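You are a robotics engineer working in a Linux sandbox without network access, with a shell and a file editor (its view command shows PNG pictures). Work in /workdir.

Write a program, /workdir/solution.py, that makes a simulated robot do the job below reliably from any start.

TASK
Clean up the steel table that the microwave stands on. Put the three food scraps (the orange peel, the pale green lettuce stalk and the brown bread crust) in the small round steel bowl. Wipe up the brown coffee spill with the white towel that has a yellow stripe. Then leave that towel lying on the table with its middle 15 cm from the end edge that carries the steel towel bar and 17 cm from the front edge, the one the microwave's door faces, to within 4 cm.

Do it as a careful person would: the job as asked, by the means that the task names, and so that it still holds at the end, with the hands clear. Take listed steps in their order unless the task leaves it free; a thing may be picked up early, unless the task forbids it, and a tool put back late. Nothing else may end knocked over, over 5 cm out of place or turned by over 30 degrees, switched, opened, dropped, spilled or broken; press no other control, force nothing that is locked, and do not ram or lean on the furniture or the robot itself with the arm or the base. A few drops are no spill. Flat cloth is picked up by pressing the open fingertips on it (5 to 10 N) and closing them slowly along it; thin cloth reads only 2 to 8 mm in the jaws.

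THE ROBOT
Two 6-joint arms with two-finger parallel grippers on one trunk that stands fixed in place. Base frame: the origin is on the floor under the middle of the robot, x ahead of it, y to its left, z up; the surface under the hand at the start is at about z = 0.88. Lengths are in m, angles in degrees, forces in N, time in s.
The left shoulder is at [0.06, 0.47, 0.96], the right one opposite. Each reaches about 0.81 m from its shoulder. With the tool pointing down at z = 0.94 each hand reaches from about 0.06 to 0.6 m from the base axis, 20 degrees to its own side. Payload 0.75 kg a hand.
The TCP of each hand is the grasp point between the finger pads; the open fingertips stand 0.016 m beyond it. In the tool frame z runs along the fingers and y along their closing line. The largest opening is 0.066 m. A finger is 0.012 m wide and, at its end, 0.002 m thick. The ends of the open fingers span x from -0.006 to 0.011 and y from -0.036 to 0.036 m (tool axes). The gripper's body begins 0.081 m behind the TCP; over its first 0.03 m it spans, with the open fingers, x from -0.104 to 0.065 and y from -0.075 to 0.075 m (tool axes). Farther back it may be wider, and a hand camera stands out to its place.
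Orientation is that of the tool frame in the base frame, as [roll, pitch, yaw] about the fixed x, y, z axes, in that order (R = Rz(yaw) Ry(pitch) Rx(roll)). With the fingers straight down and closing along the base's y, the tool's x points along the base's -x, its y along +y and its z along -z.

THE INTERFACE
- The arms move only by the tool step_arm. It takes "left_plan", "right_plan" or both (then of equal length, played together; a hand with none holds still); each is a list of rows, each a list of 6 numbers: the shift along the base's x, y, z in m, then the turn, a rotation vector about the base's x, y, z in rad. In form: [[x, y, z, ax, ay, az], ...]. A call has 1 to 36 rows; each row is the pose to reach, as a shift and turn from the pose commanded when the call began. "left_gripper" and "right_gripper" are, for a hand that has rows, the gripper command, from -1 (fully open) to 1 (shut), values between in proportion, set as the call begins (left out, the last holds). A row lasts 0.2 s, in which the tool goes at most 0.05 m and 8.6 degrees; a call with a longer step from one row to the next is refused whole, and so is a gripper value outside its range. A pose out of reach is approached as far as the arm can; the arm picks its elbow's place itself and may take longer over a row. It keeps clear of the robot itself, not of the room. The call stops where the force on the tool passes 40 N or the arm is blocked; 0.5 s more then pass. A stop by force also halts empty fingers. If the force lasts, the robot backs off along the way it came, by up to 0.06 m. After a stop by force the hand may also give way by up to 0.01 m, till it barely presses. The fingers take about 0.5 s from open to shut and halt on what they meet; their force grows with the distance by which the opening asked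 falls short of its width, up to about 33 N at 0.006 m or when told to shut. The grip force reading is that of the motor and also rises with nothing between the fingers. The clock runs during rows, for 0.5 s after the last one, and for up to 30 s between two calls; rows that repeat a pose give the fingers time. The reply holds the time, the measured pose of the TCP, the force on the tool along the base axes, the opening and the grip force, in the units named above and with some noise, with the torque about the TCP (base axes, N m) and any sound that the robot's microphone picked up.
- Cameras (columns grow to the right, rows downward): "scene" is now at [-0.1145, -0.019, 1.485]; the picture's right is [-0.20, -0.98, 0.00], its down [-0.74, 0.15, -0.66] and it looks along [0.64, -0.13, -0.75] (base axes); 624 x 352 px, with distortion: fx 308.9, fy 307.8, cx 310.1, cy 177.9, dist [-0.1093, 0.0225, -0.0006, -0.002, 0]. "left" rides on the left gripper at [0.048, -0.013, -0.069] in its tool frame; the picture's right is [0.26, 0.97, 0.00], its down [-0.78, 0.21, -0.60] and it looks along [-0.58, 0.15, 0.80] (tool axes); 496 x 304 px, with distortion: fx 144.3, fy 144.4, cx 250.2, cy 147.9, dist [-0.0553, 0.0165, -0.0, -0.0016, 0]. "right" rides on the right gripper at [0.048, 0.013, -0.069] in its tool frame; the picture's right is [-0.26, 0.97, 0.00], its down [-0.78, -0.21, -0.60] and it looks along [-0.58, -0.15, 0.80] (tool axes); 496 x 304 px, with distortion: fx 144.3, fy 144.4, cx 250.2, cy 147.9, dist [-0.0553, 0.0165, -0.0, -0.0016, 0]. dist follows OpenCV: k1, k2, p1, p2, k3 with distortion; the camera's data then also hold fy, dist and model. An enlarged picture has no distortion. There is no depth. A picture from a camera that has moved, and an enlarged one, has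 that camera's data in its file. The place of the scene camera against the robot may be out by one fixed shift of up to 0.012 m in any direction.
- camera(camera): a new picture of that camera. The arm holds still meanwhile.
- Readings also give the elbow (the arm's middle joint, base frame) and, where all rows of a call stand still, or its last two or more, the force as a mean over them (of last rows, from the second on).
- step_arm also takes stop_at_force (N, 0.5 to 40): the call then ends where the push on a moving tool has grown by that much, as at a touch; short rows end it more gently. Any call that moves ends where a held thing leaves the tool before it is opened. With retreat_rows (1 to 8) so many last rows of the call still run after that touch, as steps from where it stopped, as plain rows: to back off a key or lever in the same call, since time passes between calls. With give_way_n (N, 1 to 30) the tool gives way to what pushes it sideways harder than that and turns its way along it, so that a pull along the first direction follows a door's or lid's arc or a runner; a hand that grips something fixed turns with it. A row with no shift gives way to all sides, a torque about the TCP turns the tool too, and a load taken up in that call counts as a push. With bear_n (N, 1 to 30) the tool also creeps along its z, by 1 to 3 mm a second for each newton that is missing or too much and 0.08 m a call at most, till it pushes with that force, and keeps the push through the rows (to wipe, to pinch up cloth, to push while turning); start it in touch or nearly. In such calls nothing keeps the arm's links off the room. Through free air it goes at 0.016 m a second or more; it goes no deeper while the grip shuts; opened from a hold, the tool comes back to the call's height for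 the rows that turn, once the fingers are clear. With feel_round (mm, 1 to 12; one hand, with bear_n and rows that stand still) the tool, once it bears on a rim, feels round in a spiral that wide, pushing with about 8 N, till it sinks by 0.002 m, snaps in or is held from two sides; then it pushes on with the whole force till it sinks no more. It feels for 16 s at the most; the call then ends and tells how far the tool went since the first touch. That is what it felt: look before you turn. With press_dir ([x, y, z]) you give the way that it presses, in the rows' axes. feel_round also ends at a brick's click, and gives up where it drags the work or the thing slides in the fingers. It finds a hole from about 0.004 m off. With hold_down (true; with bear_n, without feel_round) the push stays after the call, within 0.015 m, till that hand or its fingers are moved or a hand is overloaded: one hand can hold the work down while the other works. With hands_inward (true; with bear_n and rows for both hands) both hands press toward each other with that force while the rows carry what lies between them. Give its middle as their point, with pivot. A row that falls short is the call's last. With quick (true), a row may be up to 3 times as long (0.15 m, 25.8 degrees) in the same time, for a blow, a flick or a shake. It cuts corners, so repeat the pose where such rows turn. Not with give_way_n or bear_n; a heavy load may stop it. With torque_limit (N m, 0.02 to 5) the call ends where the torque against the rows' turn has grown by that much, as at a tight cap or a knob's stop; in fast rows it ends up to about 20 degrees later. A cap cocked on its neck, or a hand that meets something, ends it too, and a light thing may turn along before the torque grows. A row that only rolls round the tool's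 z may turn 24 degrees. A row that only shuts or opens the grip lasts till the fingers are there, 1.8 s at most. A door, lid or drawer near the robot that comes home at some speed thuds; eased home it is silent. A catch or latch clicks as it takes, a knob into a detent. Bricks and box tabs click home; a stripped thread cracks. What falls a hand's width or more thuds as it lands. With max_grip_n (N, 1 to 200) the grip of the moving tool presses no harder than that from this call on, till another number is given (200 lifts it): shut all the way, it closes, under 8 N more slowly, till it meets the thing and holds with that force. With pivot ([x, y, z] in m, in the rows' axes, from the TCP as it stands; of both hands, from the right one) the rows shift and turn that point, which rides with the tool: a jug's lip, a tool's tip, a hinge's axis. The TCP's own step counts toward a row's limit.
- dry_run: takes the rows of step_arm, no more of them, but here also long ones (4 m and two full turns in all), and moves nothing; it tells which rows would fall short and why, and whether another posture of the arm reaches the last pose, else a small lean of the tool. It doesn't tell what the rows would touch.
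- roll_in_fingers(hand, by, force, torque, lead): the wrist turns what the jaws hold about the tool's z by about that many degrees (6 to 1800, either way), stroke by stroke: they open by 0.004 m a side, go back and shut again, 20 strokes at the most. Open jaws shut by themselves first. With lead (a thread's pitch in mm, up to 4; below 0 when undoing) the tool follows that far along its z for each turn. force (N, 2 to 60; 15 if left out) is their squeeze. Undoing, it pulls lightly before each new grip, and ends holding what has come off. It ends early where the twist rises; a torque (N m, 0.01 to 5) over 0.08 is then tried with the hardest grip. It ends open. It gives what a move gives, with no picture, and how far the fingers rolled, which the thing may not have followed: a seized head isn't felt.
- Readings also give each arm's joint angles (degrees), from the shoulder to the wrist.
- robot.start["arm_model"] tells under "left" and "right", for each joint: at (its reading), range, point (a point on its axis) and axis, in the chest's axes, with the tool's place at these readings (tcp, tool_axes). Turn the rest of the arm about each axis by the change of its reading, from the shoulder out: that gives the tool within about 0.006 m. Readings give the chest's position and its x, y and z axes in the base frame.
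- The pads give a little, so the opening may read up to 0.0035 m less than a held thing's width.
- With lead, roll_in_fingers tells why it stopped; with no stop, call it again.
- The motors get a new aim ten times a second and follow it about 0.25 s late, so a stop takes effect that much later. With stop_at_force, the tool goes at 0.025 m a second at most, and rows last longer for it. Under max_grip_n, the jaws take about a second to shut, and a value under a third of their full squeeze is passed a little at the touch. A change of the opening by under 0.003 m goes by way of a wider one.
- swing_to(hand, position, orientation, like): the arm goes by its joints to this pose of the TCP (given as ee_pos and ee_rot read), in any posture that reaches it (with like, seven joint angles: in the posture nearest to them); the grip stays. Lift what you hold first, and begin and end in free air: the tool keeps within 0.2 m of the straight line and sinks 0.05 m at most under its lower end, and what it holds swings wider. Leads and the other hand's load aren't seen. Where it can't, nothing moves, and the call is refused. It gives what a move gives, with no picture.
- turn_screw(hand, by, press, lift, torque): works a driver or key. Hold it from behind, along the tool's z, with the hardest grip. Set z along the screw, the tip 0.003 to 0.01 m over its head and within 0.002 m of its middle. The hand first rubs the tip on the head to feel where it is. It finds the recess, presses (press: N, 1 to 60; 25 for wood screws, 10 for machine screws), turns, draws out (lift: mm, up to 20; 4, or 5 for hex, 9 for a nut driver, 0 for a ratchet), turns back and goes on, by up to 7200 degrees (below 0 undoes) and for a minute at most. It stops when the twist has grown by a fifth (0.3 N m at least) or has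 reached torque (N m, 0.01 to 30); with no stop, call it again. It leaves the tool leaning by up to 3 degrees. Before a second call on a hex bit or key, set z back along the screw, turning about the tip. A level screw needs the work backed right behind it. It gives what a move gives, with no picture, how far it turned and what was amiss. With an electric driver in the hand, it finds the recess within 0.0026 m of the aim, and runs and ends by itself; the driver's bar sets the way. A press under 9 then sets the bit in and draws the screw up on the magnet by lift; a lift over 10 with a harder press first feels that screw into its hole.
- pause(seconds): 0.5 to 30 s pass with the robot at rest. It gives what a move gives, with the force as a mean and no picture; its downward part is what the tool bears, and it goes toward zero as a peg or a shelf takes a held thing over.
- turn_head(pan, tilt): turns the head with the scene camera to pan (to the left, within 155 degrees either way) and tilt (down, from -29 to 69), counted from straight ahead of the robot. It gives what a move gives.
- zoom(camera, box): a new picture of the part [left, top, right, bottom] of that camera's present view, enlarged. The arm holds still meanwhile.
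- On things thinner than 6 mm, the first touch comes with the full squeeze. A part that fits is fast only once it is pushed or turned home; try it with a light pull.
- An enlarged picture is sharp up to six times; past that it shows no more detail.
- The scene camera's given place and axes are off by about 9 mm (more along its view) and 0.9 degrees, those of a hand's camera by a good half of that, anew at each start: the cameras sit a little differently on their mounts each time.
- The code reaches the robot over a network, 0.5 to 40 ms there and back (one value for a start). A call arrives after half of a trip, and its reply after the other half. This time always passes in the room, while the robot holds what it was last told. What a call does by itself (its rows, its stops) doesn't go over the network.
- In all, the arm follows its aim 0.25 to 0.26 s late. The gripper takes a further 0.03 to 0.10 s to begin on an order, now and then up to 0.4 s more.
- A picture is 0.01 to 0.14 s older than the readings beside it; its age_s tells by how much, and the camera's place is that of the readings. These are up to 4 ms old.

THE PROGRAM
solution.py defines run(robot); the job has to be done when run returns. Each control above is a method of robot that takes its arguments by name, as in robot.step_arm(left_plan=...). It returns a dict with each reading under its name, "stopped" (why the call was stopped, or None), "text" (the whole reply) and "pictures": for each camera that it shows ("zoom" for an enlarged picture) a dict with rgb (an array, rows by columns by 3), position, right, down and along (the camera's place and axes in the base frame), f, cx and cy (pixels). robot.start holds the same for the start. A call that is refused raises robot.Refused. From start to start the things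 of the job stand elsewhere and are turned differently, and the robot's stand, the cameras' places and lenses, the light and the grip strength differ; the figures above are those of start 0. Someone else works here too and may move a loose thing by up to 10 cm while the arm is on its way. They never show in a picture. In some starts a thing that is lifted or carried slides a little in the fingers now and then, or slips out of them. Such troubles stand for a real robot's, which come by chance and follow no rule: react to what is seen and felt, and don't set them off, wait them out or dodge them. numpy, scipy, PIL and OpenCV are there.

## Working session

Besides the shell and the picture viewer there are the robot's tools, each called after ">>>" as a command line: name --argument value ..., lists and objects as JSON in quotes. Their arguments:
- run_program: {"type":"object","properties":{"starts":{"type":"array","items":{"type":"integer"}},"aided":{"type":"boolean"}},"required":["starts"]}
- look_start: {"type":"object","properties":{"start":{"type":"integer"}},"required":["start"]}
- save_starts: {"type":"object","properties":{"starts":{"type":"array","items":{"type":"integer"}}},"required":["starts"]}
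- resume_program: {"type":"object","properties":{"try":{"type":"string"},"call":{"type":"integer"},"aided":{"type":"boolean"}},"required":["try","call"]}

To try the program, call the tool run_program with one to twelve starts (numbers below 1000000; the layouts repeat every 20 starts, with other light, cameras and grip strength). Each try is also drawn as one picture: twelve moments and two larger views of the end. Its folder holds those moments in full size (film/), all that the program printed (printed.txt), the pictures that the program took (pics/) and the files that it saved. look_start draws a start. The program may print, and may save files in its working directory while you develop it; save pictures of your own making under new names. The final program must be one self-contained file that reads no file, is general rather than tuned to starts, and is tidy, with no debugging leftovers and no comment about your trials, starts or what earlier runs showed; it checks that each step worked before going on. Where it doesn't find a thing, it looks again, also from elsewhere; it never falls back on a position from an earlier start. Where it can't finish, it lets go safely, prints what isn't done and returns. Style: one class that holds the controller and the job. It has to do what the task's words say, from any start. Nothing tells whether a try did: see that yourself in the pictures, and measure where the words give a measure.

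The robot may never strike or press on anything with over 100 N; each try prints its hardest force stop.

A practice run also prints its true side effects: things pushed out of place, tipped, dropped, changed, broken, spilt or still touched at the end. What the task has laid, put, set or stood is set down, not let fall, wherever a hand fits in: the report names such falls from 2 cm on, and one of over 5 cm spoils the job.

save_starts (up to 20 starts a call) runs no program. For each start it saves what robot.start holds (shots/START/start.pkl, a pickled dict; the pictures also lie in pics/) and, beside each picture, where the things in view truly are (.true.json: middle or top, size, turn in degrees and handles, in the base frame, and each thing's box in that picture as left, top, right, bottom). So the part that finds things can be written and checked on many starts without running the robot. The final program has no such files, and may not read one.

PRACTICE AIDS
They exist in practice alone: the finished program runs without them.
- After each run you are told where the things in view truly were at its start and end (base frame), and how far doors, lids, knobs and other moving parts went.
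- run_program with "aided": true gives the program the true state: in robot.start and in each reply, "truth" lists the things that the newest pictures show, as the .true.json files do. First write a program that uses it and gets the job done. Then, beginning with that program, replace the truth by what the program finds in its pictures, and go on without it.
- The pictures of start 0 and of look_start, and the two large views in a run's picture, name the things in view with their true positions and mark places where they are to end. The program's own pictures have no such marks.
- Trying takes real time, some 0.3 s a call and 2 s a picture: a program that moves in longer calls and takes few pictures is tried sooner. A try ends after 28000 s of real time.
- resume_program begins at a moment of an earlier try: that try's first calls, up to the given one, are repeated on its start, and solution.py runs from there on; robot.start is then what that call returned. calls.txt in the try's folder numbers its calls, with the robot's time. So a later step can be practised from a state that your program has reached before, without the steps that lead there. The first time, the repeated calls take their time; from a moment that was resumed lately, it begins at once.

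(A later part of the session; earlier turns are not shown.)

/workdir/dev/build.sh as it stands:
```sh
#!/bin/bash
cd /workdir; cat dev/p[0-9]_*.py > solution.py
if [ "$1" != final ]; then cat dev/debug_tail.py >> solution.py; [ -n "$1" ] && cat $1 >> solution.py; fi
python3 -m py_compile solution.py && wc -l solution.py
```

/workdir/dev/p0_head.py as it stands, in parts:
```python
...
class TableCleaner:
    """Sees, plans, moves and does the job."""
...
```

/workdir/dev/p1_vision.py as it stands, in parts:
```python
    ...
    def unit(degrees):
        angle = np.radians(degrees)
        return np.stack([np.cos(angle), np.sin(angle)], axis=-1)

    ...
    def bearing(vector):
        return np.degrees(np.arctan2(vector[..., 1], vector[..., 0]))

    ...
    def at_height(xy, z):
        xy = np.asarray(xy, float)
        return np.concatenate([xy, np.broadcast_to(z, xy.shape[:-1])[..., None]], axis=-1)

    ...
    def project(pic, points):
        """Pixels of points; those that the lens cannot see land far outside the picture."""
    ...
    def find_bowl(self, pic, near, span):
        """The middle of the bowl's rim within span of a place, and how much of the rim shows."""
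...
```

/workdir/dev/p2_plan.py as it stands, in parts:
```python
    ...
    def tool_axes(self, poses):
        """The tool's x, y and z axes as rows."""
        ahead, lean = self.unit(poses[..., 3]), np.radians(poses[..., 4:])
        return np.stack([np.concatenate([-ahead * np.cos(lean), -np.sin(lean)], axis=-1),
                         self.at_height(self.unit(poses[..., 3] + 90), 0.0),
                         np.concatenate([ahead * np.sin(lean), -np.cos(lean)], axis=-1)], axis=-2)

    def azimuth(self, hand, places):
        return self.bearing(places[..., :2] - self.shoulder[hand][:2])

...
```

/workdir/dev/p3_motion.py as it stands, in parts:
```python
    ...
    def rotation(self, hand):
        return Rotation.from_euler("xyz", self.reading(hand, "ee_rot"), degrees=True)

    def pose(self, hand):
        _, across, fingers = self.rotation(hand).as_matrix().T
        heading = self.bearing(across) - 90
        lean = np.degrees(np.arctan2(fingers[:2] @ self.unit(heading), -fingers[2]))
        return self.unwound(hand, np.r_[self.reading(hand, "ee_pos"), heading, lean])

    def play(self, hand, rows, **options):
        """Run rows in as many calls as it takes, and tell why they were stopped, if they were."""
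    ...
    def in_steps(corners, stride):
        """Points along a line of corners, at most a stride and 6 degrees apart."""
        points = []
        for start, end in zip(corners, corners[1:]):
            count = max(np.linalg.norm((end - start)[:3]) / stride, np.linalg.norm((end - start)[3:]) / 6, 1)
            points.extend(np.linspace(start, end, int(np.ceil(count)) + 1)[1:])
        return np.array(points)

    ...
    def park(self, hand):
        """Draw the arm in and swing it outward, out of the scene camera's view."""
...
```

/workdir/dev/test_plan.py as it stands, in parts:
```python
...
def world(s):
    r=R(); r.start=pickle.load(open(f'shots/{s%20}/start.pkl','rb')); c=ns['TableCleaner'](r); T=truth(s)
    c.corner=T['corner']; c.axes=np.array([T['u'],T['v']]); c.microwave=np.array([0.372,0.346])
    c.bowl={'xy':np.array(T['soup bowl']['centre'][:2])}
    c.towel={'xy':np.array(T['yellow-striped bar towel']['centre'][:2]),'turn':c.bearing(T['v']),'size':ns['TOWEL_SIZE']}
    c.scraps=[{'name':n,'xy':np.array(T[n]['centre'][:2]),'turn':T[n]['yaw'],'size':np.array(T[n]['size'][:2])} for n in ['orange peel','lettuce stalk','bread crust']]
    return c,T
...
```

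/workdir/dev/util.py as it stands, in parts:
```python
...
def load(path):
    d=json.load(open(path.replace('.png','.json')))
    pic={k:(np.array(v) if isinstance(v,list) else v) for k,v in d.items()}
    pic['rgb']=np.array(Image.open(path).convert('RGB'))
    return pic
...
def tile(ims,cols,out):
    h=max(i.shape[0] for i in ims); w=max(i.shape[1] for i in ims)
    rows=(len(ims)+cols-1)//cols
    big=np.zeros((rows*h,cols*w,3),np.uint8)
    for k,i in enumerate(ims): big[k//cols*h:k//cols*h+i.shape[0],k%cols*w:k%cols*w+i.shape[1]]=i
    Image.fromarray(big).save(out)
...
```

```bash
cd /workdir; grep -v truth runs/011_start0/log.txt | cut -c1-250 | sed -n 9,125p | grep -v -E 'find_towel|zoom|camera'
```

```text
find_bowl ['pic', [0.7286, -0.0623], 0.48] -> [[0.6926, 0.1617], 0.7557] 
survey [] -> None [{'xy': [0.6926, 0.1617]}, {'xy': [0.4118, -0.1952], 'turn': 135.5507, 'size': [0.18, 0.152], 'flat': True}, [{'xy': [0.6231, -0.1634], 'turn': 178.5779, 'size': [0.061, 0.0244], 'whole': True, 'green': True}, {'xy': [0.5869, -0.073
choose_scrap [] -> [{'xy': [0.4518, -0.016], 'turn': 31.556, 'size': [0.0486, 0.0353], 'whole': True, 'green': False}, 'left', True] 
  #11 t18.4 l n2 d[0. 0. 0.] {'left_gripper': -1.0} [0.1443, 0.7061, 1.1767] [-179.0, 0.1, -110.3] F [-1.7, -5.2, -4.7] w 0.0659 0.1  
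  #12 t26.3 l n36 d[ 258. -656. -162.]  [0.399, 0.054, 1.0097] [-179.9, 15.7, 123.4] F [-15.3, 15.6, -6.1] w 0.0659 0.0  
  #13 t27.2 l n2 d[ 37. -45. -31.]  [0.4358, 0.0088, 0.9767] [-179.8, 18.9, 122.0] F [-18.2, 21.0, -6.0] w 0.0659 0.1  
  #14 t27.9 l n1 d[ 3. -4.  7.]  [0.4408, 0.003, 0.9838] [-179.8, 19.3, 121.8] F [-19.0, 23.9, -8.2] w 0.0659 0.1  
travel ['left', [0.4391, 0.0046, 0.9838, -58.444, 20.0], {'xy': [0.4518, -0.016], 'turn': 31.556, 'size': [0.0486, 0.0353], 'whole': True, 'green': False}] -> None 
check_scrap ['left', {'xy': [0.4715, -0.0293], 'turn': 27.0582, 'size': [0.0486, 0.0353], 'whole': True, 'green': False}] -> None [0.0196, -0.0133]
  #16 t29.3 l n3 d[ 21. -14. -20.]  [0.4606, -0.0109, 0.9636] [-179.5, 23.4, 117.4] F [-20.9, 22.9, -6.1] w 0.0659 0.0  
travel ['left', [0.462, -0.0108, 0.9641, -62.9418, 24.0], {'xy': [0.4715, -0.0293], 'turn': 27.0582, 'size': [0.0486, 0.0353], 'whole': True, 'green': False}] -> None 
check_scrap ['left', {'xy': [0.4701, -0.0277], 'turn': 26.3453, 'size': [0.0486, 0.0353], 'whole': True, 'green': False}] -> None [0.0183, -0.0116]
  #18 t31.1 l n5 d[  8. -13. -35.]  [0.4702, -0.022, 0.9296] [179.8, 24.5, 116.6] F [-20.4, 23.9, -3.9] w 0.0659 0.1  
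check_scrap ['left', {'xy': [0.4684, -0.0275], 'turn': 25.8201, 'size': [0.0486, 0.0353], 'whole': True, 'green': False}] -> None [0.0166, -0.0115]
  #20 t31.9 l n1 d[-4. -2.  0.]  [0.4681, -0.025, 0.9282] [179.7, 24.6, 116.2] F [10.4, -11.8, 6.0] w 0.0659 0.2  
  #21 t34.5 l n9 d[  0.   0. -41.] {'stop_at_force': 5.0} [0.4658, -0.0247, 0.9006] [179.8, 24.6, 116.2] F [-18.0, 20.0, -4.2] w 0.0659 0.1 STOP stopped in row 9 (left hand): the force on the tool changed by as much as was asked; the commanded pose n
  #22 t35.2 l n1 d[0. 0. 2.]  [0.466, -0.0247, 0.9035] [179.8, 24.6, 116.2] F [-7.6, 8.8, -2.3] w 0.0659 0.0  
  #23 t38.2 l n7 d[0. 0. 0.] {'max_grip_n': 5, 'left_gripper': 1.0} [0.4656, -0.0249, 0.9063] [179.8, 24.4, 116.1] F [-18.5, 19.8, -2.5] w 0.0491 3.7  
  #24 t39.1 l n2 d[ 0.  0. 28.]  [0.4656, -0.025, 0.928] [-180.0, 24.0, 116.1] F [-16.3, 20.0, -6.0] w 0.0491 3.8  
  #25 t40.4 l n4 d[-6. 16. 36.]  [0.4608, -0.0122, 0.95] [-179.7, 23.0, 116.4] F [22.6, -26.8, 2.6] w 0.0491 4.4  
pick_up ['left', {'xy': [0.4684, -0.0275], 'turn': 25.8201, 'size': [0.0486, 0.0353], 'whole': True, 'green': False}] -> None 
  #26 t44.0 l n14 d[229. 172.  42.]  [0.6875, 0.1611, 1.0112] [179.0, 45.3, 153.1] F [-31.4, 16.1, -8.5] w 0.0491 4.2  
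  #27 t44.8 l n1 d[  2.  -1. -19.]  [0.691, 0.1602, 1.0002] [178.9, 46.0, 153.4] F [5.5, -3.1, 7.7] w 0.0491 4.2  
travel ['left', [0.6896, 0.1599, 0.992, -26.2217, 44.0]] -> None 
find_bowl ['pic', [0.7092, 0.1502], 0.12] -> [[0.7312, 0.1562], 0.567] 
  #29 t46.1 l n4 d[ 32.  -0. -28.]  [0.7213, 0.1602, 0.9643] [-179.4, 47.3, 155.5] F [-33.5, 15.3, -4.8] w 0.0491 4.2  
  #30 t46.8 l n1 d[ 2. -0.  8.]  [0.7239, 0.1595, 0.9718] [-179.4, 47.3, 155.5] F [-23.2, 10.5, -1.9] w 0.0491 3.3  
  #31 t48.0 l n13 d[  0.   0. -62.] {'stop_at_force': 5.0} [0.7249, 0.1594, 0.9747] [-179.4, 47.7, 155.5] F [-13.9, 6.6, -0.2] w 0.0491 3.7 STOP stopped in row 3 (left hand): the force on the tool changed by as much as was asked; the commanded pose n
put_in_bowl TROUBLE the scrap touched something above the bowl
  #32 t51.5 l n15 d[-266. -168.  -11.]  [0.4637, -0.0056, 0.9542] [-179.4, 23.0, 116.8] F [-8.7, 9.9, -6.1] w 0.0491 3.6  
  #33 t52.2 l n1 d[-4. -3. 10.]  [0.4571, -0.009, 0.9587] [-179.5, 22.4, 116.2] F [-9.2, 11.0, -8.0] w 0.0491 4.0  
travel ['left', [0.4592, -0.0089, 0.9641, -63.6547, 24.0]] -> None 
  #34 t53.7 l n4 d[  9. -15. -35.]  [0.4627, -0.0263, 0.9469] [179.6, 25.9, 116.2] F [-11.8, 12.5, 0.9] w 0.0491 3.2  
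  #35 t54.6 l n2 d[  4.   3. -23.]  [0.467, -0.0242, 0.9262] [179.4, 26.0, 116.1] F [2.9, -5.7, 6.9] w 0.0491 3.8  
  #36 t56.0 l n8 d[  0.   0. -39.] {'stop_at_force': 5.0} [0.4674, -0.0229, 0.9207] [179.4, 25.8, 116.1] F [-18.7, 20.8, -4.2] w 0.0491 4.0 STOP stopped in row 5 (left hand): the force on the tool changed by as much as was asked; the commanded pose n
  #37 t57.3 l n3 d[0. 0. 0.] {'left_gripper': -1.0} [0.4669, -0.0219, 0.9214] [179.8, 25.4, 116.3] F [-17.6, 20.3, -4.1] w 0.0659 0.2  
  #38 t58.5 l n3 d[ 0.  0. 31.]  [0.4676, -0.0225, 0.953] [179.9, 25.5, 116.1] F [-20.9, 22.5, -6.7] w 0.0659 0.0  
  #39 t59.4 l n2 d[-8. 14. 11.]  [0.4609, -0.0116, 0.9424] [-179.7, 22.3, 116.5] F [10.8, -12.5, -3.0] w 0.0659 0.2  
set_down ['left', [0.4664, -0.0235, 0.8991, -63.6547, 24.0]] -> None 
free_hand ['left'] -> None 
  #40 t67.2 l n36 d[-296.  706.  228.]  [0.1665, 0.6966, 1.2016] [179.2, 2.2, -115.4] F [0.6, 0.3, 4.0] w 0.0659 0.0  
  #41 t67.9 l n1 d[-19.  10.   0.]  [0.1478, 0.7047, 1.2017] [179.1, 2.2, -110.6] F [-3.7, -9.1, -13.2] w 0.0659 0.2  
find_bowl ['pic', [0.7452, -0.0738], 0.48] -> [[0.4872, 0.0002], 0.8163] 
survey [] -> None [{'xy': [0.4872, 0.0002]}, {'xy': [0.4284, -0.2067], 'turn': 135.5685, 'size': [0.18, 0.152], 'flat': True}, [{'xy': [0.6396, -0.1749], 'turn': 178.5779, 'size': [0.0612, 0.0244], 'whole': True, 'green': True}, {'xy': [0.6036, -0.08
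choose_scrap [] -> [{'xy': [0.6396, -0.1749], 'turn': 178.5779, 'size': [0.0612, 0.0244], 'whole': True, 'green': True}, 'right', True] 
  #45 t69.7 r n2 d[0. 0. 0.] {'right_gripper': -1.0} [0.1469, -0.7065, 1.1701] [179.5, -0.2, 110.1] F [0.5, -0.3, -0.4] w 0.0659 0.1  
  #46 t77.2 r n34 d[ 469.  530. -206.]  [0.6114, -0.1792, 0.9569] [-179.4, 27.2, -176.2] F [-22.0, -15.5, -5.3] w 0.0659 0.0  
travel ['right', [0.6157, -0.1764, 0.9643, 3.5779, 28.0], {'xy': [0.6396, -0.1749], 'turn': 178.5779, 'size': [0.0612, 0.0244], 'whole': True, 'green': True}] -> None 
check_scrap ['right', {'xy': [0.6374, -0.1779], 'turn': 174.421, 'size': [0.0612, 0.0244], 'whole': True, 'green': True}] -> None [0.0144, -0.0145]
  #48 t78.7 r n4 d[ 21.   1. -28.]  [0.6316, -0.1739, 0.929] [-180.0, 28.1, 179.9] F [-27.2, -16.9, -4.9] w 0.0659 0.0  
check_scrap ['right', {'xy': [0.6413, -0.1779], 'turn': 177.1476, 'size': [0.0612, 0.0244], 'whole': True, 'green': True}] -> None [0.0183, -0.0144]
  #50 t79.4 r n1 d[ 5. -4.  0.]  [0.6372, -0.1781, 0.9292] [-180.0, 28.2, 179.6] F [-29.2, -17.4, -5.2] w 0.0659 0.0  
  #51 t80.5 r n9 d[  0.   0. -42.] {'stop_at_force': 5.0} [0.6365, -0.1776, 0.9284] [179.9, 28.0, 179.8] F [-22.4, -13.7, -6.2] w 0.0659 0.1 STOP stopped in row 3 (right hand): the force on the tool changed by as much as was asked; the commanded pose
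pick_up TROUBLE the fingers touched something above the table
free_hand ['right'] -> None 
  #52 t87.3 r n31 d[-491. -527.  242.]  [0.1548, -0.7088, 1.1821] [179.9, 0.1, 110.0] F [4.4, -9.3, 9.8] w 0.0659 0.1  
find_bowl ['pic', [0.7469, -0.0768], 0.48] -> [[0.4889, -0.0028], 0.8176] 
survey [] -> None [{'xy': [0.4889, -0.0028]}, {'xy': [0.4301, -0.2096], 'turn': 135.5778, 'size': [0.18, 0.152], 'flat': True}, [{'xy': [0.6413, -0.1779], 'turn': 178.5699, 'size': [0.0612, 0.0244], 'whole': True, 'green': True}, {'xy': [0.6054, -0.0
choose_scrap [] -> [{'xy': [0.6054, -0.0877], 'turn': 138.9051, 'size': [0.0373, 0.0356], 'whole': True, 'green': False}, 'right', True] 
  #56 t89.1 r n2 d[0. 0. 0.] {'right_gripper': -1.0} [0.1538, -0.7089, 1.1821] [179.9, 0.1, 109.7] F [4.1, -9.0, 9.7] w 0.0659 0.0  
  #57 t96.9 r n36 d[ 411.  585. -203.]  [0.5551, -0.1245, 0.9766] [179.3, 29.4, -132.7] F [-19.6, -11.6, -3.4] w 0.0659 0.0  
  #58 t97.6 r n1 d[ 23.  16. -15.]  [0.5781, -0.1076, 0.9605] [179.3, 31.8, -131.5] F [-21.9, -13.3, -3.1] w 0.0659 0.1  
  #59 t98.3 r n1 d[10. -0.  4.]  [0.5897, -0.1064, 0.964] [179.4, 32.3, -131.6] F [-25.4, -15.0, -5.4] w 0.0659 0.0  
travel ['right', [0.5877, -0.1081, 0.9644, 48.9051, 32.0], {'xy': [0.6054, -0.0877], 'turn': 138.9051, 'size': [0.0373, 0.0356], 'whole': True, 'green': False}] -> None 
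check_scrap ['right', {'xy': [0.6011, -0.0879], 'turn': 131.762, 'size': [0.0373, 0.0356], 'whole': True, 'green': False}] -> None [0.014, -0.0146]
  #61 t100.0 r n5 d[  7.  14. -35.]  [0.5989, -0.0941, 0.9298] [-179.8, 31.7, -132.9] F [-25.9, -17.6, -3.8] w 0.0659 0.0  
check_scrap ['right', {'xy': [0.6008, -0.0873], 'turn': 133.2932, 'size': [0.0373, 0.0356], 'whole': True, 'green': False}] -> None [0.0137, -0.0141]
  #63 t100.8 r n1 d[-2.  3.  0.]  [0.597, -0.0916, 0.9286] [-179.8, 31.6, -132.9] F [-22.9, -15.0, -2.3] w 0.0659 0.0  
  #64 t102.0 r n9 d[  0.   0. -41.] {'stop_at_force': 5.0} [0.5972, -0.0914, 0.9253] [-179.7, 31.6, -132.9] F [-18.8, -12.1, -6.0] w 0.0659 0.1 STOP stopped in row 4 (right hand): the force on the tool changed by as much as was asked; the commanded p
pick_up TROUBLE the fingers touched something above the table
free_hand ['right'] -> None 
  #65 t109.4 r n34 d[-452. -614.  245.]  [0.1492, -0.7046, 1.185] [-179.8, 0.3, 110.2] F [-0.1, 1.0, -6.5] w 0.0659 0.0  
find_bowl ['pic', [0.7423, -0.0764], 0.48] -> [[0.4843, -0.0024], 0.8164] 
survey [] -> None [{'xy': [0.4843, -0.0024]}, {'xy': [0.4255, -0.2093], 'turn': 135.5493, 'size': [0.18, 0.152], 'flat': True}, [{'xy': [0.6368, -0.1776], 'turn': 178.5699, 'size': [0.061, 0.0244], 'whole': True, 'green': True}, {'xy': [0.6007, -0.08
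choose_scrap [] -> [{'xy': [0.6368, -0.1776], 'turn': 178.5699, 'size': [0.061, 0.0244], 'whole': True, 'green': True}, 'right', True] 
  #69 t111.1 r n2 d[0. 0. 0.] {'right_gripper': -1.0} [0.1487, -0.7047, 1.1856] [-179.8, 0.4, 110.0] F [1.1, 1.0, -4.4] w 0.0659 0.1  
  #70 t118.6 r n34 d[ 464.  524. -221.]  [0.6049, -0.181, 0.9587] [-179.6, 27.4, -171.3] F [-20.8, -13.4, -4.9] w 0.0659 0.0  
  #71 t119.3 r n1 d[ 8. -0.  6.]  [0.6152, -0.1783, 0.9641] [-179.6, 28.0, -171.4] F [-25.4, -15.2, -5.7] w 0.0659 0.0  
travel ['right', [0.6132, -0.1811, 0.9643, 8.5699, 28.0], {'xy': [0.6368, -0.1776], 'turn': 178.5699, 'size': [0.061, 0.0244], 'whole': True, 'green': True}] -> None 
check_scrap ['right', {'xy': [0.6358, -0.1776], 'turn': 173.8786, 'size': [0.061, 0.0244], 'whole': True, 'green': True}] -> None [0.0127, -0.0141]
  #73 t121.0 r n5 d[ 15.   0. -35.]  [0.6314, -0.178, 0.9287] [-179.7, 27.8, -175.6] F [-26.0, -16.2, -3.2] w 0.0659 0.1  
check_scrap ['right', {'xy': [0.6367, -0.1782], 'turn': 175.541, 'size': [0.061, 0.0244], 'whole': True, 'green': True}] -> None [0.0136, -0.0147]
  #75 t122.2 r n9 d[  0.   0. -41.] {'stop_at_force': 5.0} [0.632, -0.1779, 0.9298] [-179.8, 28.0, -175.8] F [-20.6, -11.8, -5.2] w 0.0659 0.1 STOP stopped in row 3 (right hand): the force on the tool changed by as much as was asked; the commanded po
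pick_up TROUBLE the fingers touched something above the table
free_hand ['right'] -> None 
  #76 t128.9 r n31 d[-486. -527.  240.]  [0.1529, -0.7058, 1.1826] [179.5, 0.0, 110.0] F [3.5, -6.2, 6.9] w 0.0659 0.0  
find_bowl ['pic', [0.7422, -0.077], 0.48] -> [[0.4842, -0.003], 0.8174] 
```

View /workdir/runs/011_start0/film.png

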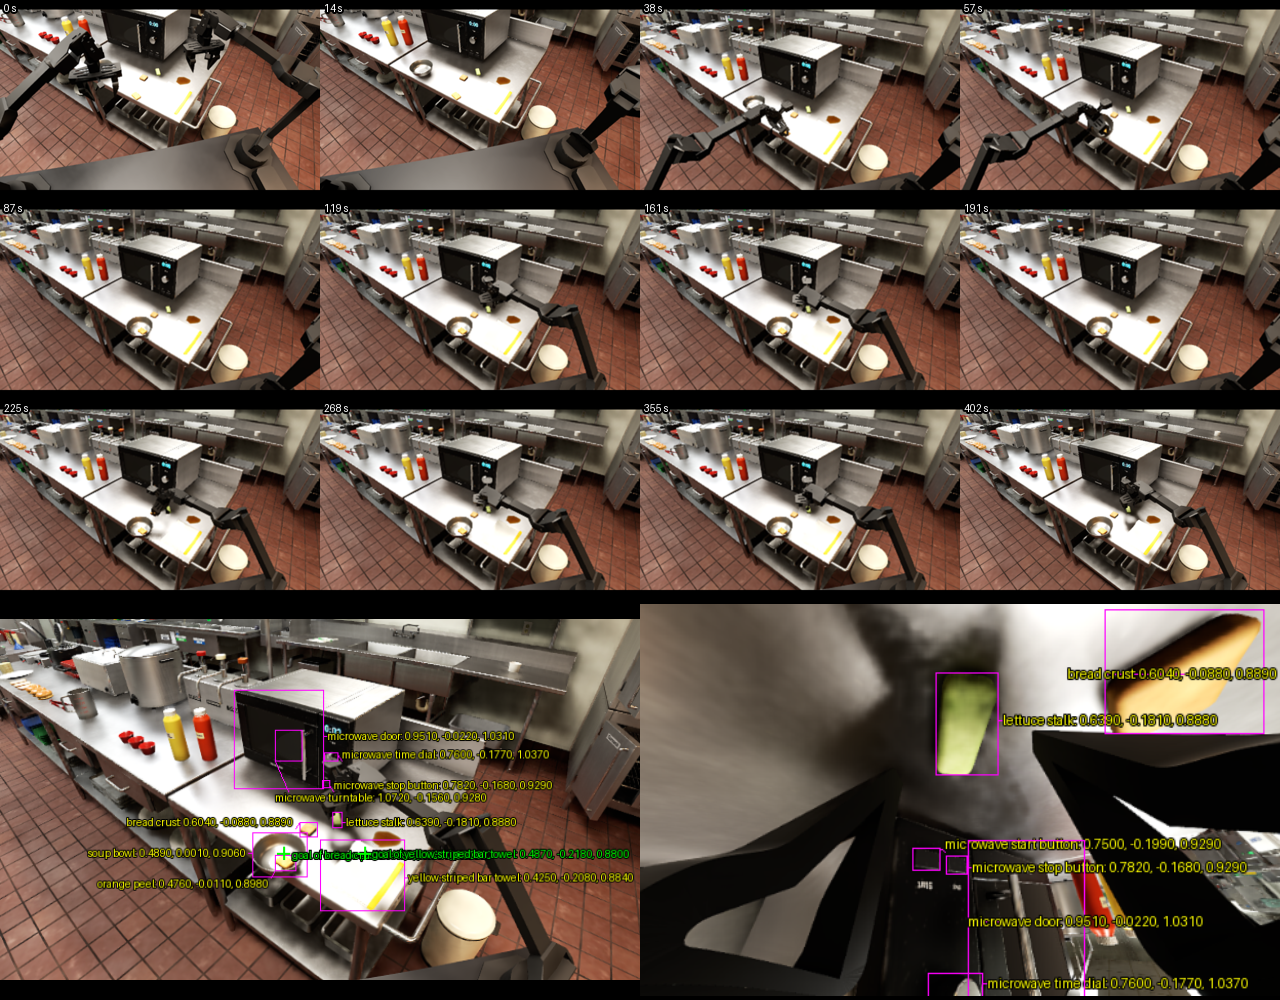

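```bash
cd /workdir; grep -m1 STOP runs/011_start0/log.txt | cut -c150-600; cat > dev/x_play.py <<'E'

def run(robot):
    import pickle
    c=TableCleaner(robot); rng=np.random.default_rng(0); out=[]
    h='left'; c.park('right')
    aim=c.pose(h); aimR=c.rotation(h); S=c.shoulder[h]
    az0=c.azimuth(h,aim)
    def go(goal):
        nonlocal aim,aimR
        poses=c.in_steps([aim,goal],0.035)
        R=Rotation.from_matrix(c.tool_axes(poses).transpose(0,2,1))
        st=c.play(h,np.column_stack([poses[:,:3]-aim[:3],(R*aimR.inv()).as_rotvec()]))
        out.append((aim.copy(),goal.copy(),c.pose(h),c.readings['left_joint angles'],c.readings['left_contact_force'],c.readings['left_ft_torque'],st,'out of reach' in c.readings['text']))
        aim=goal; aimR=R[-1]
    def P(r,z,az,lean): return np.r_[S[:2]+r*c.unit(az),z,az,lean]
    go(P(0.3,1.12,az0,0)); go(P(0.3,1.12,-85,0))
    for r,lean in ((0.33,0),(0.5,0),(0.6,24),(0.7,46)):
        go(P(r-0.04,1.02,-85,lean))
        for dr,z,az in ((0,1.02,-85),(0,0.99,-85),(0,1.02,-85),(-0.03,1.02,-85),(0,1.02,-85),(-0.03,1.02,-85),(-0.03,0.99,-85),(-0.03,0.99,-82),(-0.03,0.99,-85),(-0.03,1.02,-85),(-0.03,1.02,-85)):
            go(P(r+dr,z,az,lean))
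    go(P(0.3,1.12,-85,0))
    pickle.dump(out,open('play.pkl','wb'))
E
dev/build.sh dev/x_play.py
```

```text
ped in row 9 (left hand): the force on the tool changed by as much as was asked; the commanded pose now lies on the row's line, as far along as the tool got stopped in row 9 (left hand): the force on the tool changed by as much as was asked; the commanded pose now lies on the row's line, as far along as the tool got
1002 solution.py
```

>>> run_program --starts '[0,3,5]' --aided true

```text
start 0: the program ran to its end; ended at 51 s after 52 calls; force stops 0; side effects: none; picture: runs/012_start0/film.png
truly, at the start (base frame, m): orange peel middle [0.47, -0.028, 0.887], turned 31.0 degrees; soup bowl middle [0.718, 0.151, 0.906], turned 8.0 degrees; lettuce stalk middle [0.639, -0.181, 0.888], turned -2.0 degrees; bread crust middle [0.602, -0.088, 0.889], turned -134.0 degrees; yellow-striped bar towel middle [0.425, -0.208, 0.884], its own corners [[0.415, -0.094, 0.881], [0.409, -0.098, 0.883], [0.414, -0.102, 0.884], [0.42, -0.104, 0.885]], 26% lying open; microwave time dial middle [0.76, -0.177, 1.037], turned to 0.0 degrees (shut 0.0, open 330.0); microwave start button middle [0.75, -0.199, 0.929], slid to -0.0 (shut 0.0, open 0.002)
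truly, at the end (base frame, m): orange peel middle [0.47, -0.028, 0.887], turned 31.0 degrees; soup bowl middle [0.718, 0.151, 0.906], turned 8.0 degrees; lettuce stalk middle [0.639, -0.181, 0.888], turned -2.0 degrees; bread crust middle [0.602, -0.088, 0.889], turned -134.0 degrees; yellow-striped bar towel middle [0.425, -0.208, 0.884], its own corners [[0.415, -0.094, 0.881], [0.409, -0.098, 0.883], [0.414, -0.102, 0.884], [0.42, -0.104, 0.885]], 26% lying open
truly, parts that move: microwave time dial turns from 0 (shut) to 330 (open) degrees: 0 at the start, 0 to 0 on the way, 0 at the end; microwave start button slides from 0 (shut) to 2 (open) mm: -0 at the start, -0 to -0 on the way, -0 at the end

start 3: the program ran to its end; ended at 52 s after 52 calls; force stops 0; side effects: none; picture: runs/012_start3/film.png
truly, at the start (base frame, m): orange peel middle [0.439, -0.126, 0.887], turned -43.0 degrees; soup bowl middle [0.573, -0.065, 0.906], turned 69.0 degrees; lettuce stalk middle [0.534, -0.252, 0.888], turned -2.0 degrees; bread crust middle [0.692, -0.272, 0.889], turned 61.0 degrees; yellow-striped bar towel middle [0.39, -0.314, 0.884], its own corners [[0.38, -0.2, 0.881], [0.374, -0.204, 0.883], [0.379, -0.208, 0.884], [0.385, -0.21, 0.885]], 26% lying open; microwave time dial middle [0.724, -0.284, 1.037], turned to 0.0 degrees (shut 0.0, open 330.0); microwave start button middle [0.715, -0.305, 0.929], slid to -0.0 (shut 0.0, open 0.002)
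truly, at the end (base frame, m): orange peel middle [0.439, -0.126, 0.887], turned -43.0 degrees; soup bowl middle [0.573, -0.065, 0.906], turned 69.0 degrees; lettuce stalk middle [0.534, -0.252, 0.888], turned -2.0 degrees; bread crust middle [0.692, -0.272, 0.889], turned 61.0 degrees; yellow-striped bar towel middle [0.39, -0.314, 0.884], its own corners [[0.38, -0.2, 0.881], [0.374, -0.204, 0.883], [0.379, -0.208, 0.884], [0.385, -0.21, 0.885]], 26% lying open
truly, parts that move: microwave time dial turns from 0 (shut) to 330 (open) degrees: 0 at the start, 0 to 0 on the way, 0 at the end; microwave start button slides from 0 (shut) to 2 (open) mm: -0 at the start, -0 to -0 on the way, -0 at the end

start 5: the program ran to its end; ended at 52 s after 52 calls; force stops 0; side effects: none; picture: runs/012_start5/film.png
truly, at the start (base frame, m): orange peel middle [0.426, -0.004, 0.887], turned 21.0 degrees; soup bowl middle [0.701, 0.136, 0.906], turned -47.0 degrees; lettuce stalk middle [0.568, -0.173, 0.888], turned -171.0 degrees; bread crust middle [0.66, -0.054, 0.889], turned -20.0 degrees; yellow-striped bar towel middle [0.39, -0.173, 0.884], its own corners [[0.38, -0.058, 0.881], [0.374, -0.063, 0.883], [0.379, -0.067, 0.884], [0.385, -0.068, 0.885]], 26% lying open; microwave table top [0.798, -0.147, 0.88], turned -135.0 degrees; microwave time dial middle [0.724, -0.142, 1.037], turned to 0.0 degrees (shut 0.0, open 330.0)
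truly, at the end (base frame, m): orange peel middle [0.426, -0.004, 0.887], turned 21.0 degrees; soup bowl middle [0.701, 0.136, 0.906], turned -47.0 degrees; lettuce stalk middle [0.568, -0.173, 0.888], turned -171.0 degrees; bread crust middle [0.66, -0.054, 0.889], turned -20.0 degrees; yellow-striped bar towel middle [0.39, -0.173, 0.884], its own corners [[0.38, -0.058, 0.881], [0.374, -0.063, 0.883], [0.379, -0.067, 0.884], [0.385, -0.068, 0.885]], 26% lying open; microwave table top [0.798, -0.147, 0.88], turned -135.0 degrees
truly, parts that move: microwave time dial turns from 0 (shut) to 330 (open) degrees: 0 at the start, 0 to 0 on the way, 0 at the end
```

```bash
cd /workdir; cat > dev/an_play.py <<'E'
import sys; sys.path.insert(0,'dev')
from test_plan import *
c,T=world(0)
def joints(p,h='left'):
    f=c.tool_axes(p)[2]; w=p[:3]-0.2*f-c.shoulder[h]; s=np.linalg.norm(w)
    rise=np.degrees(np.arcsin(w[2]/s)+np.arccos(np.clip((0.306**2+s*s-0.09)/(2*0.306*s),-1,1)))
    el=np.degrees(np.arccos(np.clip((0.306**2+0.09-s*s)/(2*0.306*0.3),-1,1)))
    fore=rise-(180-el)
    return np.array([c.bearing(w),rise,el,p[4]-90-fore])
np.set_printoptions(precision=1,suppress=True,linewidth=200,sign='+')
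D={s:pickle.load(open(f'runs/012_start{s}/play.pkl','rb')) for s in (0,3,5)}
for i in range(len(D[0])):
    a,g=D[0][i][:2]
    print(f'r{np.linalg.norm(g[:2]-c.shoulder["left"][:2]):.2f} z{g[2]:.2f} dq',joints(g)-joints(a),*[f'| {joints(D[s][i][2])-joints(D[s][i][1])} z{(D[s][i][2][2]-D[s][i][1][2])*1e3:+.0f}' for s in D])
E
python3 dev/an_play.py
```

```text
r0.30 z1.12 dq [ -0.2 +33.1 -42.8 +10.1] | [+0.1 -1.5 +1.7 -1.4] z+1 | [-0.  -1.2 +1.  -0. ] z-1 | [+0.1 -1.1 +1.5 -1.7] z+2
r0.30 z1.12 dq [-24.1  +0.   +0.   +0. ] | [+0.3 -0.1 +0.5 -1.3] z+2 | [+0.3 +0.4 +0.1 -0.5] z+3 | [+0.3 +0.1 +0.7 -1.6] z+4
r0.29 z1.02 dq [ +0.   +2.1 -21.3 +19.2] | [+0.1 -0.7 +1.3 -1.7] z+3 | [+0.2 -0.7 +0.9 -0.7] z+1 | [-0.2 -0.3 +1.2 -1.9] z+5
r0.33 z1.02 dq [+0.  -7.5 +7.8 -0.3] | [-0.  +1.2 -0.4 -1.1] z+5 | [+0.  +1.  -0.7 -0.2] z+2 | [-0.1 +1.3 -0.2 -1.2] z+6
r0.33 z0.99 dq [+0.  -1.1 -4.6 +5.7] | [-0.  +1.4 +0.6 -1.3] z+11 | [+0.  +1.1 +0.6 -0.8] z+9 | [-0.1 +1.5 +0.7 -1.7] z+12
r0.33 z1.02 dq [+0.  +1.1 +4.6 -5.7] | [-0.  +0.3 -0.7 -0.6] z-2 | [+0.  -0.1 -0.9 +0.5] z-5 | [-0.1 +0.3 -0.2 -0.8] z+1
r0.30 z1.02 dq [+0.  +5.6 -5.9 +0.3] | [-0.2 -0.9 +1.2 -1.2] z+2 | [+0.1 -0.8 +0.6 +0.1] z-1 | [-0.2 -0.5 +1.1 -1.3] z+3
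r0.33 z1.02 dq [+0.  -5.6 +5.9 -0.3] | [-0.1 +1.5 -0.7 -0.9] z+5 | [-0.  +1.1 -1.2 +0.3] z-0 | [-0.1 +1.4 -0.4 -0.9] z+6
r0.30 z1.02 dq [+0.  +5.6 -5.9 +0.3] | [-0.1 -0.9 +1.  -1.1] z+1 | [+0.2 -0.9 +0.5 +0.1] z-2 | [-0.2 -0.7 +1.3 -1.4] z+3
r0.30 z0.99 dq [+0.  -1.2 -4.7 +5.8] | [-0.1 +0.4 +0.9 -1.5] z+7 | [+0.  +0.4 +0.4 -0.2] z+4 | [-0.1 +0.6 +1.  -1.9] z+8
r0.30 z0.99 dq [+3. +0. +0. +0.] | [-0.1 +0.5 +0.6 -1.1] z+6 | [-0.3 +0.4 +0.2 -0.1] z+3 | [-0.1 +0.7 +0.7 -1.6] z+7
r0.30 z0.99 dq [-3. +0. +0. +0.] | [+0.3 +0.4 +0.6 -1.1] z+5 | [+0.3 +0.5 +0.1 -0. ] z+3 | [+0.1 +0.7 +0.7 -1.6] z+7
r0.30 z1.02 dq [+0.  +1.2 +4.7 -5.8] | [+0.1 -0.7 -0.3 -0.7] z-5 | [+0.2 -0.6 -0.9 +0.4] z-8 | [-0.1 -0.1 -0.2 -0.8] z-2
r0.30 z1.02 dq [+0. +0. +0. +0.] | [+0.1 -0.7 -0.1 -1. ] z-4 | [+0.1 -0.6 -0.6 +0.2] z-7 | [-0.1 -0.1 +0.  -1.1] z-0
r0.46 z1.02 dq [ +0.  -30.9 +39.5  -8.7] | [+0.1 +0.9 -0.9 -0.5] z+2 | [-0.1 +1.1 -1.7 +0.6] z-0 | [+0.  +1.  -1.  -0.2] z+3
r0.50 z1.02 dq [ +0.   -9.7 +15.5  -5.8] | [+0.  +1.  -1.3 -0.2] z+2 | [-0.1 +1.1 -2.1 +1. ] z-2 | [-0.  +1.  -1.2 -0.1] z+2
r0.50 z0.99 dq [+0.  +0.4 -6.3 +6. ] | [-0.  +0.4 +0.5 -1.2] z+6 | [-0.2 +0.6 -0.5 +0.2] z+3 | [-0.1 +0.3 +0.5 -1.1] z+6
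r0.50 z1.02 dq [+0.  -0.4 +6.3 -6. ] | [-0.  +0.6 -0.4 -0.6] z+3 | [-0.1 +0.6 -1.8 +1.2] z-4 | [-0.  +0.8 -1.1 +0. ] z+1
r0.47 z1.02 dq [ +0.   +7.4 -12.   +4.6] | [-0.1 -2.3 +1.7 -1.5] z-10 | [-0.  -2.  +0.5 -0. ] z-14 | [-0.1 -1.6 +0.7 -1. ] z-10
r0.50 z1.02 dq [ +0.   -7.4 +12.   -4.6] | [-0.1 +0.8 -0.7 -0.6] z+4 | [-0.1 +0.3 -0.9 +0.4] z-2 | [-0.1 +1.1 -1.4 -0.1] z+3
r0.47 z1.02 dq [ +0.   +7.4 -12.   +4.6] | [-0.1 -2.2 +1.7 -1.5] z-10 | [-0.  -2.5 +1.5 -0.5] z-13 | [-0.1 -1.7 +1.  -1.2] z-8
r0.47 z0.99 dq [+0.  -0.2 -5.4 +5.6] | [-0.1 -1.6 +1.  -1.6] z-8 | [-0.  -1.7 +0.5 -0.1] z-11 | [-0.1 -1.1 +0.5 -1.3] z-6
r0.47 z0.99 dq [+3. +0. +0. +0.] | [-0.4 -1.5 +0.5 -1.2] z-9 | [-0.5 -1.8 +0.5 -0.1] z-12 | [-0.3 -0.9 -0.3 -0.6] z-9
r0.47 z0.99 dq [-3. +0. +0. +0.] | [+0.2 -1.4 +0.4 -1.2] z-9 | [+0.  -1.7 +0.3 +0. ] z-12 | [+0.2 -0.9 -0.3 -0.7] z-8
r0.47 z1.02 dq [+0.  +0.2 +5.4 -5.6] | [+0.1 -1.4 -0.9 -0.5] z-16 | [-0.1 -1.9 -0.9 +0.7] z-20 | [+0.1 -1.  -1.1 +0.1] z-14
r0.47 z1.02 dq [+0. +0. +0. +0.] | [+0.1 -1.1 -0.7 -0.4] z-12 | [-0.1 -1.9 -0.7 +0.5] z-19 | [+0.1 -1.  -0.7 -0.3] z-12
r0.56 z1.02 dq [ +0.   -2.   -0.2 +26.2] | [+0.1 +0.9 -0.3 -0.8] z+6 | [-0.2 +0.2 -0.6 -0.1] z-2 | [+0.1 +0.7 +0.2 -1.4] z+7
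r0.60 z1.02 dq [ +0.  -10.3 +17.1  -6.9] | [+0.1 +1.2 -2.1 +0.5] z-1 | [-0.2 +0.5 -1.6 +0.7] z-4 | [+0.2 +1.  -1.4 +0. ] z+1
r0.60 z0.99 dq [+0.  +0.4 -6.4 +6. ] | [+0.1 +0.6 -0.6 -0.4] z+2 | [-0.2 -0.  -0.4 +0. ] z-3 | [+0.1 +0.3 -0.1 -0.8] z+2
r0.60 z1.02 dq [+0.  -0.4 +6.4 -6. ] | [+0.1 +1.  -2.1 +0.6] z-3 | [-0.3 +0.3 -2.6 +1.4] z-12 | [+0.1 +0.9 -1.6 +0.3] z-1
r0.57 z1.02 dq [ +0.   +7.9 -13.4  +5.4] | [+0.  -1.8 +0.1 -0.5] z-18 | [-0.2 -2.  -0.3 +0.4] z-21 | [+0.  -1.6 +0.4 -1. ] z-14
r0.60 z1.02 dq [ +0.   -7.9 +13.4  -5.4] | [+0.1 +1.3 -2.4 +0.6] z-1 | [-0.2 +1.  -2.8 +1.6] z-6 | [+0.  +1.1 -1.6 +0.1] z+1
r0.57 z1.02 dq [ +0.   +7.9 -13.4  +5.4] | [-0.  -2.  +0.4 -0.5] z-18 | [-0.1 -1.9 -0.3 +0.5] z-20 | [+0.  -1.8 +0.8 -1.1] z-14
r0.57 z0.99 dq [+0.  -0.3 -5.3 +5.5] | [+0.  -1.4 -0.1 -0.6] z-15 | [-0.2 -1.3 -0.  +0.2] z-13 | [-0.  -1.  -0.2 -0.7] z-12
r0.57 z0.99 dq [+3. -0. +0. -0.] | [-0.2 -1.2 -0.8 -0.2] z-18 | [-0.3 -1.3 -0.4 +0.5] z-15 | [-0.2 -1.  -0.5 -0.5] z-13
r0.57 z0.99 dq [-3. +0. -0. +0.] | [+0.1 -1.2 -0.9 -0.1] z-18 | [+0.  -1.3 -0.5 +0.5] z-15 | [+0.2 -1.  -0.3 -0.6] z-13
r0.57 z1.02 dq [+0.  +0.3 +5.3 -5.5] | [-0.1 -1.1 -2.  +0.5] z-24 | [+0.  -1.6 -1.7 +1.1] z-25 | [+0.1 -1.2 -0.6 -0.6] z-17
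r0.57 z1.02 dq [+0. +0. +0. +0.] | [-0.  -1.2 -1.6 +0.1] z-22 | [-0.  -1.6 -1.3 +0.9] z-23 | [+0.1 -1.2 -0.3 -0.8] z-15
r0.66 z1.02 dq [ +0.   -7.   +3.4 +25.6] | [+0.2 +1.  -1.4 -0.9] z-1 | [-0.  +0.2 -1.5 +0.3] z-8 | [+0.2 +0.7 -0.9 -1.3] z-2
r0.70 z1.02 dq [ +0.  -12.4 +22.4  -9.9] | [+0.3 +1.4 -2.6 +0.5] z-2 | [-0.1 +0.4 -2.  +1.1] z-7 | [+0.2 +1.2 -2.5 +0.6] z-3
r0.70 z0.99 dq [+0.  +0.7 -7.  +6.3] | [+0.3 +0.6 -1.3 -0.1] z-2 | [-0.1 -0.2 -0.8 +0.6] z-7 | [+0.1 +0.2 -1.  -0.3] z-6
r0.70 z1.02 dq [+0.  -0.7 +7.  -6.3] | [+0.3 +1.2 -3.4 +1.3] z-9 | [-0.1 +0.2 -2.1 +1.3] z-11 | [+0.2 +1.  -2.2 +0.6] z-4
r0.67 z1.02 dq [ +0.   +9.8 -17.8  +8. ] | [+0.2 -2.  -0.3 -0.3] z-26 | [-0.1 -2.2 -0.4 +0.5] z-27 | [+0.1 -1.8 -0.  -0.6] z-23
r0.70 z1.02 dq [ +0.   -9.8 +17.8  -8. ] | [+0.3 +1.6 -3.2 +0.9] z-3 | [-0.1 +0.6 -2.5 +1.5] z-8 | [+0.2 +1.6 -3.3 +1.1] z-3
r0.67 z1.02 dq [ +0.   +9.8 -17.8  +8. ] | [+0.3 -2.3 +0.3 -0.6] z-26 | [-0.1 -2.6 +0.2 +0.3] z-28 | [+0.1 -1.9 -0.1 -0.6] z-24
r0.67 z0.99 dq [+0.  -0.5 -4.8 +5.3] | [+0.3 -1.5 +0.3 -0.8] z-17 | [-0.1 -1.6 -0.3 +0.2] z-21 | [+0.1 -1.  -0.6 -0.6] z-17
r0.67 z0.99 dq [+3. +0. +0. -0.] | [+0.  -1.4 -0.3 -0.3] z-19 | [-0.3 -1.7 -0.5 +0.5] z-23 | [-0.  -0.9 -0.9 -0.2] z-18
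r0.67 z0.99 dq [-3. +0. -0. +0.] | [+0.1 -1.4 -0.8 -0.1] z-22 | [-0.1 -1.6 -1.  +0.7] z-24 | [+0.3 -0.9 -0.8 -0.5] z-18
r0.67 z1.02 dq [+0.  +0.5 +4.8 -5.3] | [+0.1 -1.9 -2.  +0.8] z-35 | [-0.1 -1.8 -2.  +1.1] z-34 | [+0.3 -1.4 -1.  -0.3] z-25
r0.67 z1.02 dq [+0. +0. +0. +0.] | [+0.1 -1.9 -1.8 +0.5] z-34 | [-0.2 -1.7 -1.9 +1. ] z-33 | [+0.3 -1.3 -0.8 -0.6] z-23
r0.30 z1.12 dq [ +0.  +46.8 -35.  -57.7] | [-0.  -1.5 +1.6 -0.7] z+1 | [+0.3 -1.2 +0.8 +0.5] z-2 | [-0.1 -0.9 +1.4 -0.8] z+3
```

```bash
cd /workdir; cat > dev/test_bowl.py <<'E'
import sys; sys.path.insert(0,'dev')
from test_plan import *
ims=[]
def show(path,s,true=None):
    c,T=world(s); pic=load(path); true=np.array(T['soup bowl']['centre'][:2]) if true is None else true
    im=pic['rgb'].copy(); res=[]
    for dz in (-0.015,-0.01,-0.005,0,0.005,0.01,0.015):
        p=dict(pic,position=pic['position']+[0,0,dz]); b,sc=c.find_bowl(p,true,0.12); res.append((sc,dz,b,p))
    print(path,pic['position'],*[f'{dz*1e3:.0f}:{sc:.2f}({(b-true)[0]*1e3:.0f},{(b-true)[1]*1e3:.0f})' for sc,dz,b,p in res])
    for (sc,dz,b,p),col in ((res[3],(255,0,0)),(max(res,key=lambda r:r[0]),(0,255,0))):
        for q in c.project(p,c.at_height(b+0.069*c.unit(np.arange(0,360,6)),0.931)): cv2.circle(im,(int(q[0]),int(q[1])),1,col,-1)
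    ims.append(im)
if __name__=='__main__':
    show('runs/011_start2/pics/022_right.png',2); show('runs/011_start0/pics/028_left.png',0)
    for n in (37,40,43): show(f'runs/009_start17/pics/0{n}_left.png',17)
    import re
    L=open('runs/011_start2/log.txt').read().split('\n'); k=[int(re.search(r'#(\d+)',L[i-2]).group(1)) for i,l in enumerate(L) if l.startswith('find_bowl') and ', 0.12]' in l]
    for n in k[1:2]: show(f'runs/011_start2/pics/{n:03d}_right.png',2)
    tile(ims,3,'view/a.png')
E
python3 dev/test_bowl.py
```

```text
Traceback (most recent call last):
  File "/workdir/dev/test_bowl.py", line 14, in <module>
    show('runs/011_start2/pics/022_right.png',2); show('runs/011_start0/pics/028_left.png',0)
    ~~~~^^^^^^^^^^^^^^^^^^^^^^^^^^^^^^^^^^^^^^^^
  File "/workdir/dev/test_bowl.py", line 5, in show
    c,T=world(s); pic=load(path); true=np.array(T['soup bowl']['centre'][:2]) if true is None else true
                      ~~~~^^^^^^
  File "/workdir/dev/util.py", line 4, in load
    d=json.load(open(path.replace('.png','.json')))
                ~~~~^^^^^^^^^^^^^^^^^^^^^^^^^^^^^^
FileNotFoundError: [Errno 2] No such file or directory: 'runs/011_start2/pics/022_right.json'
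```

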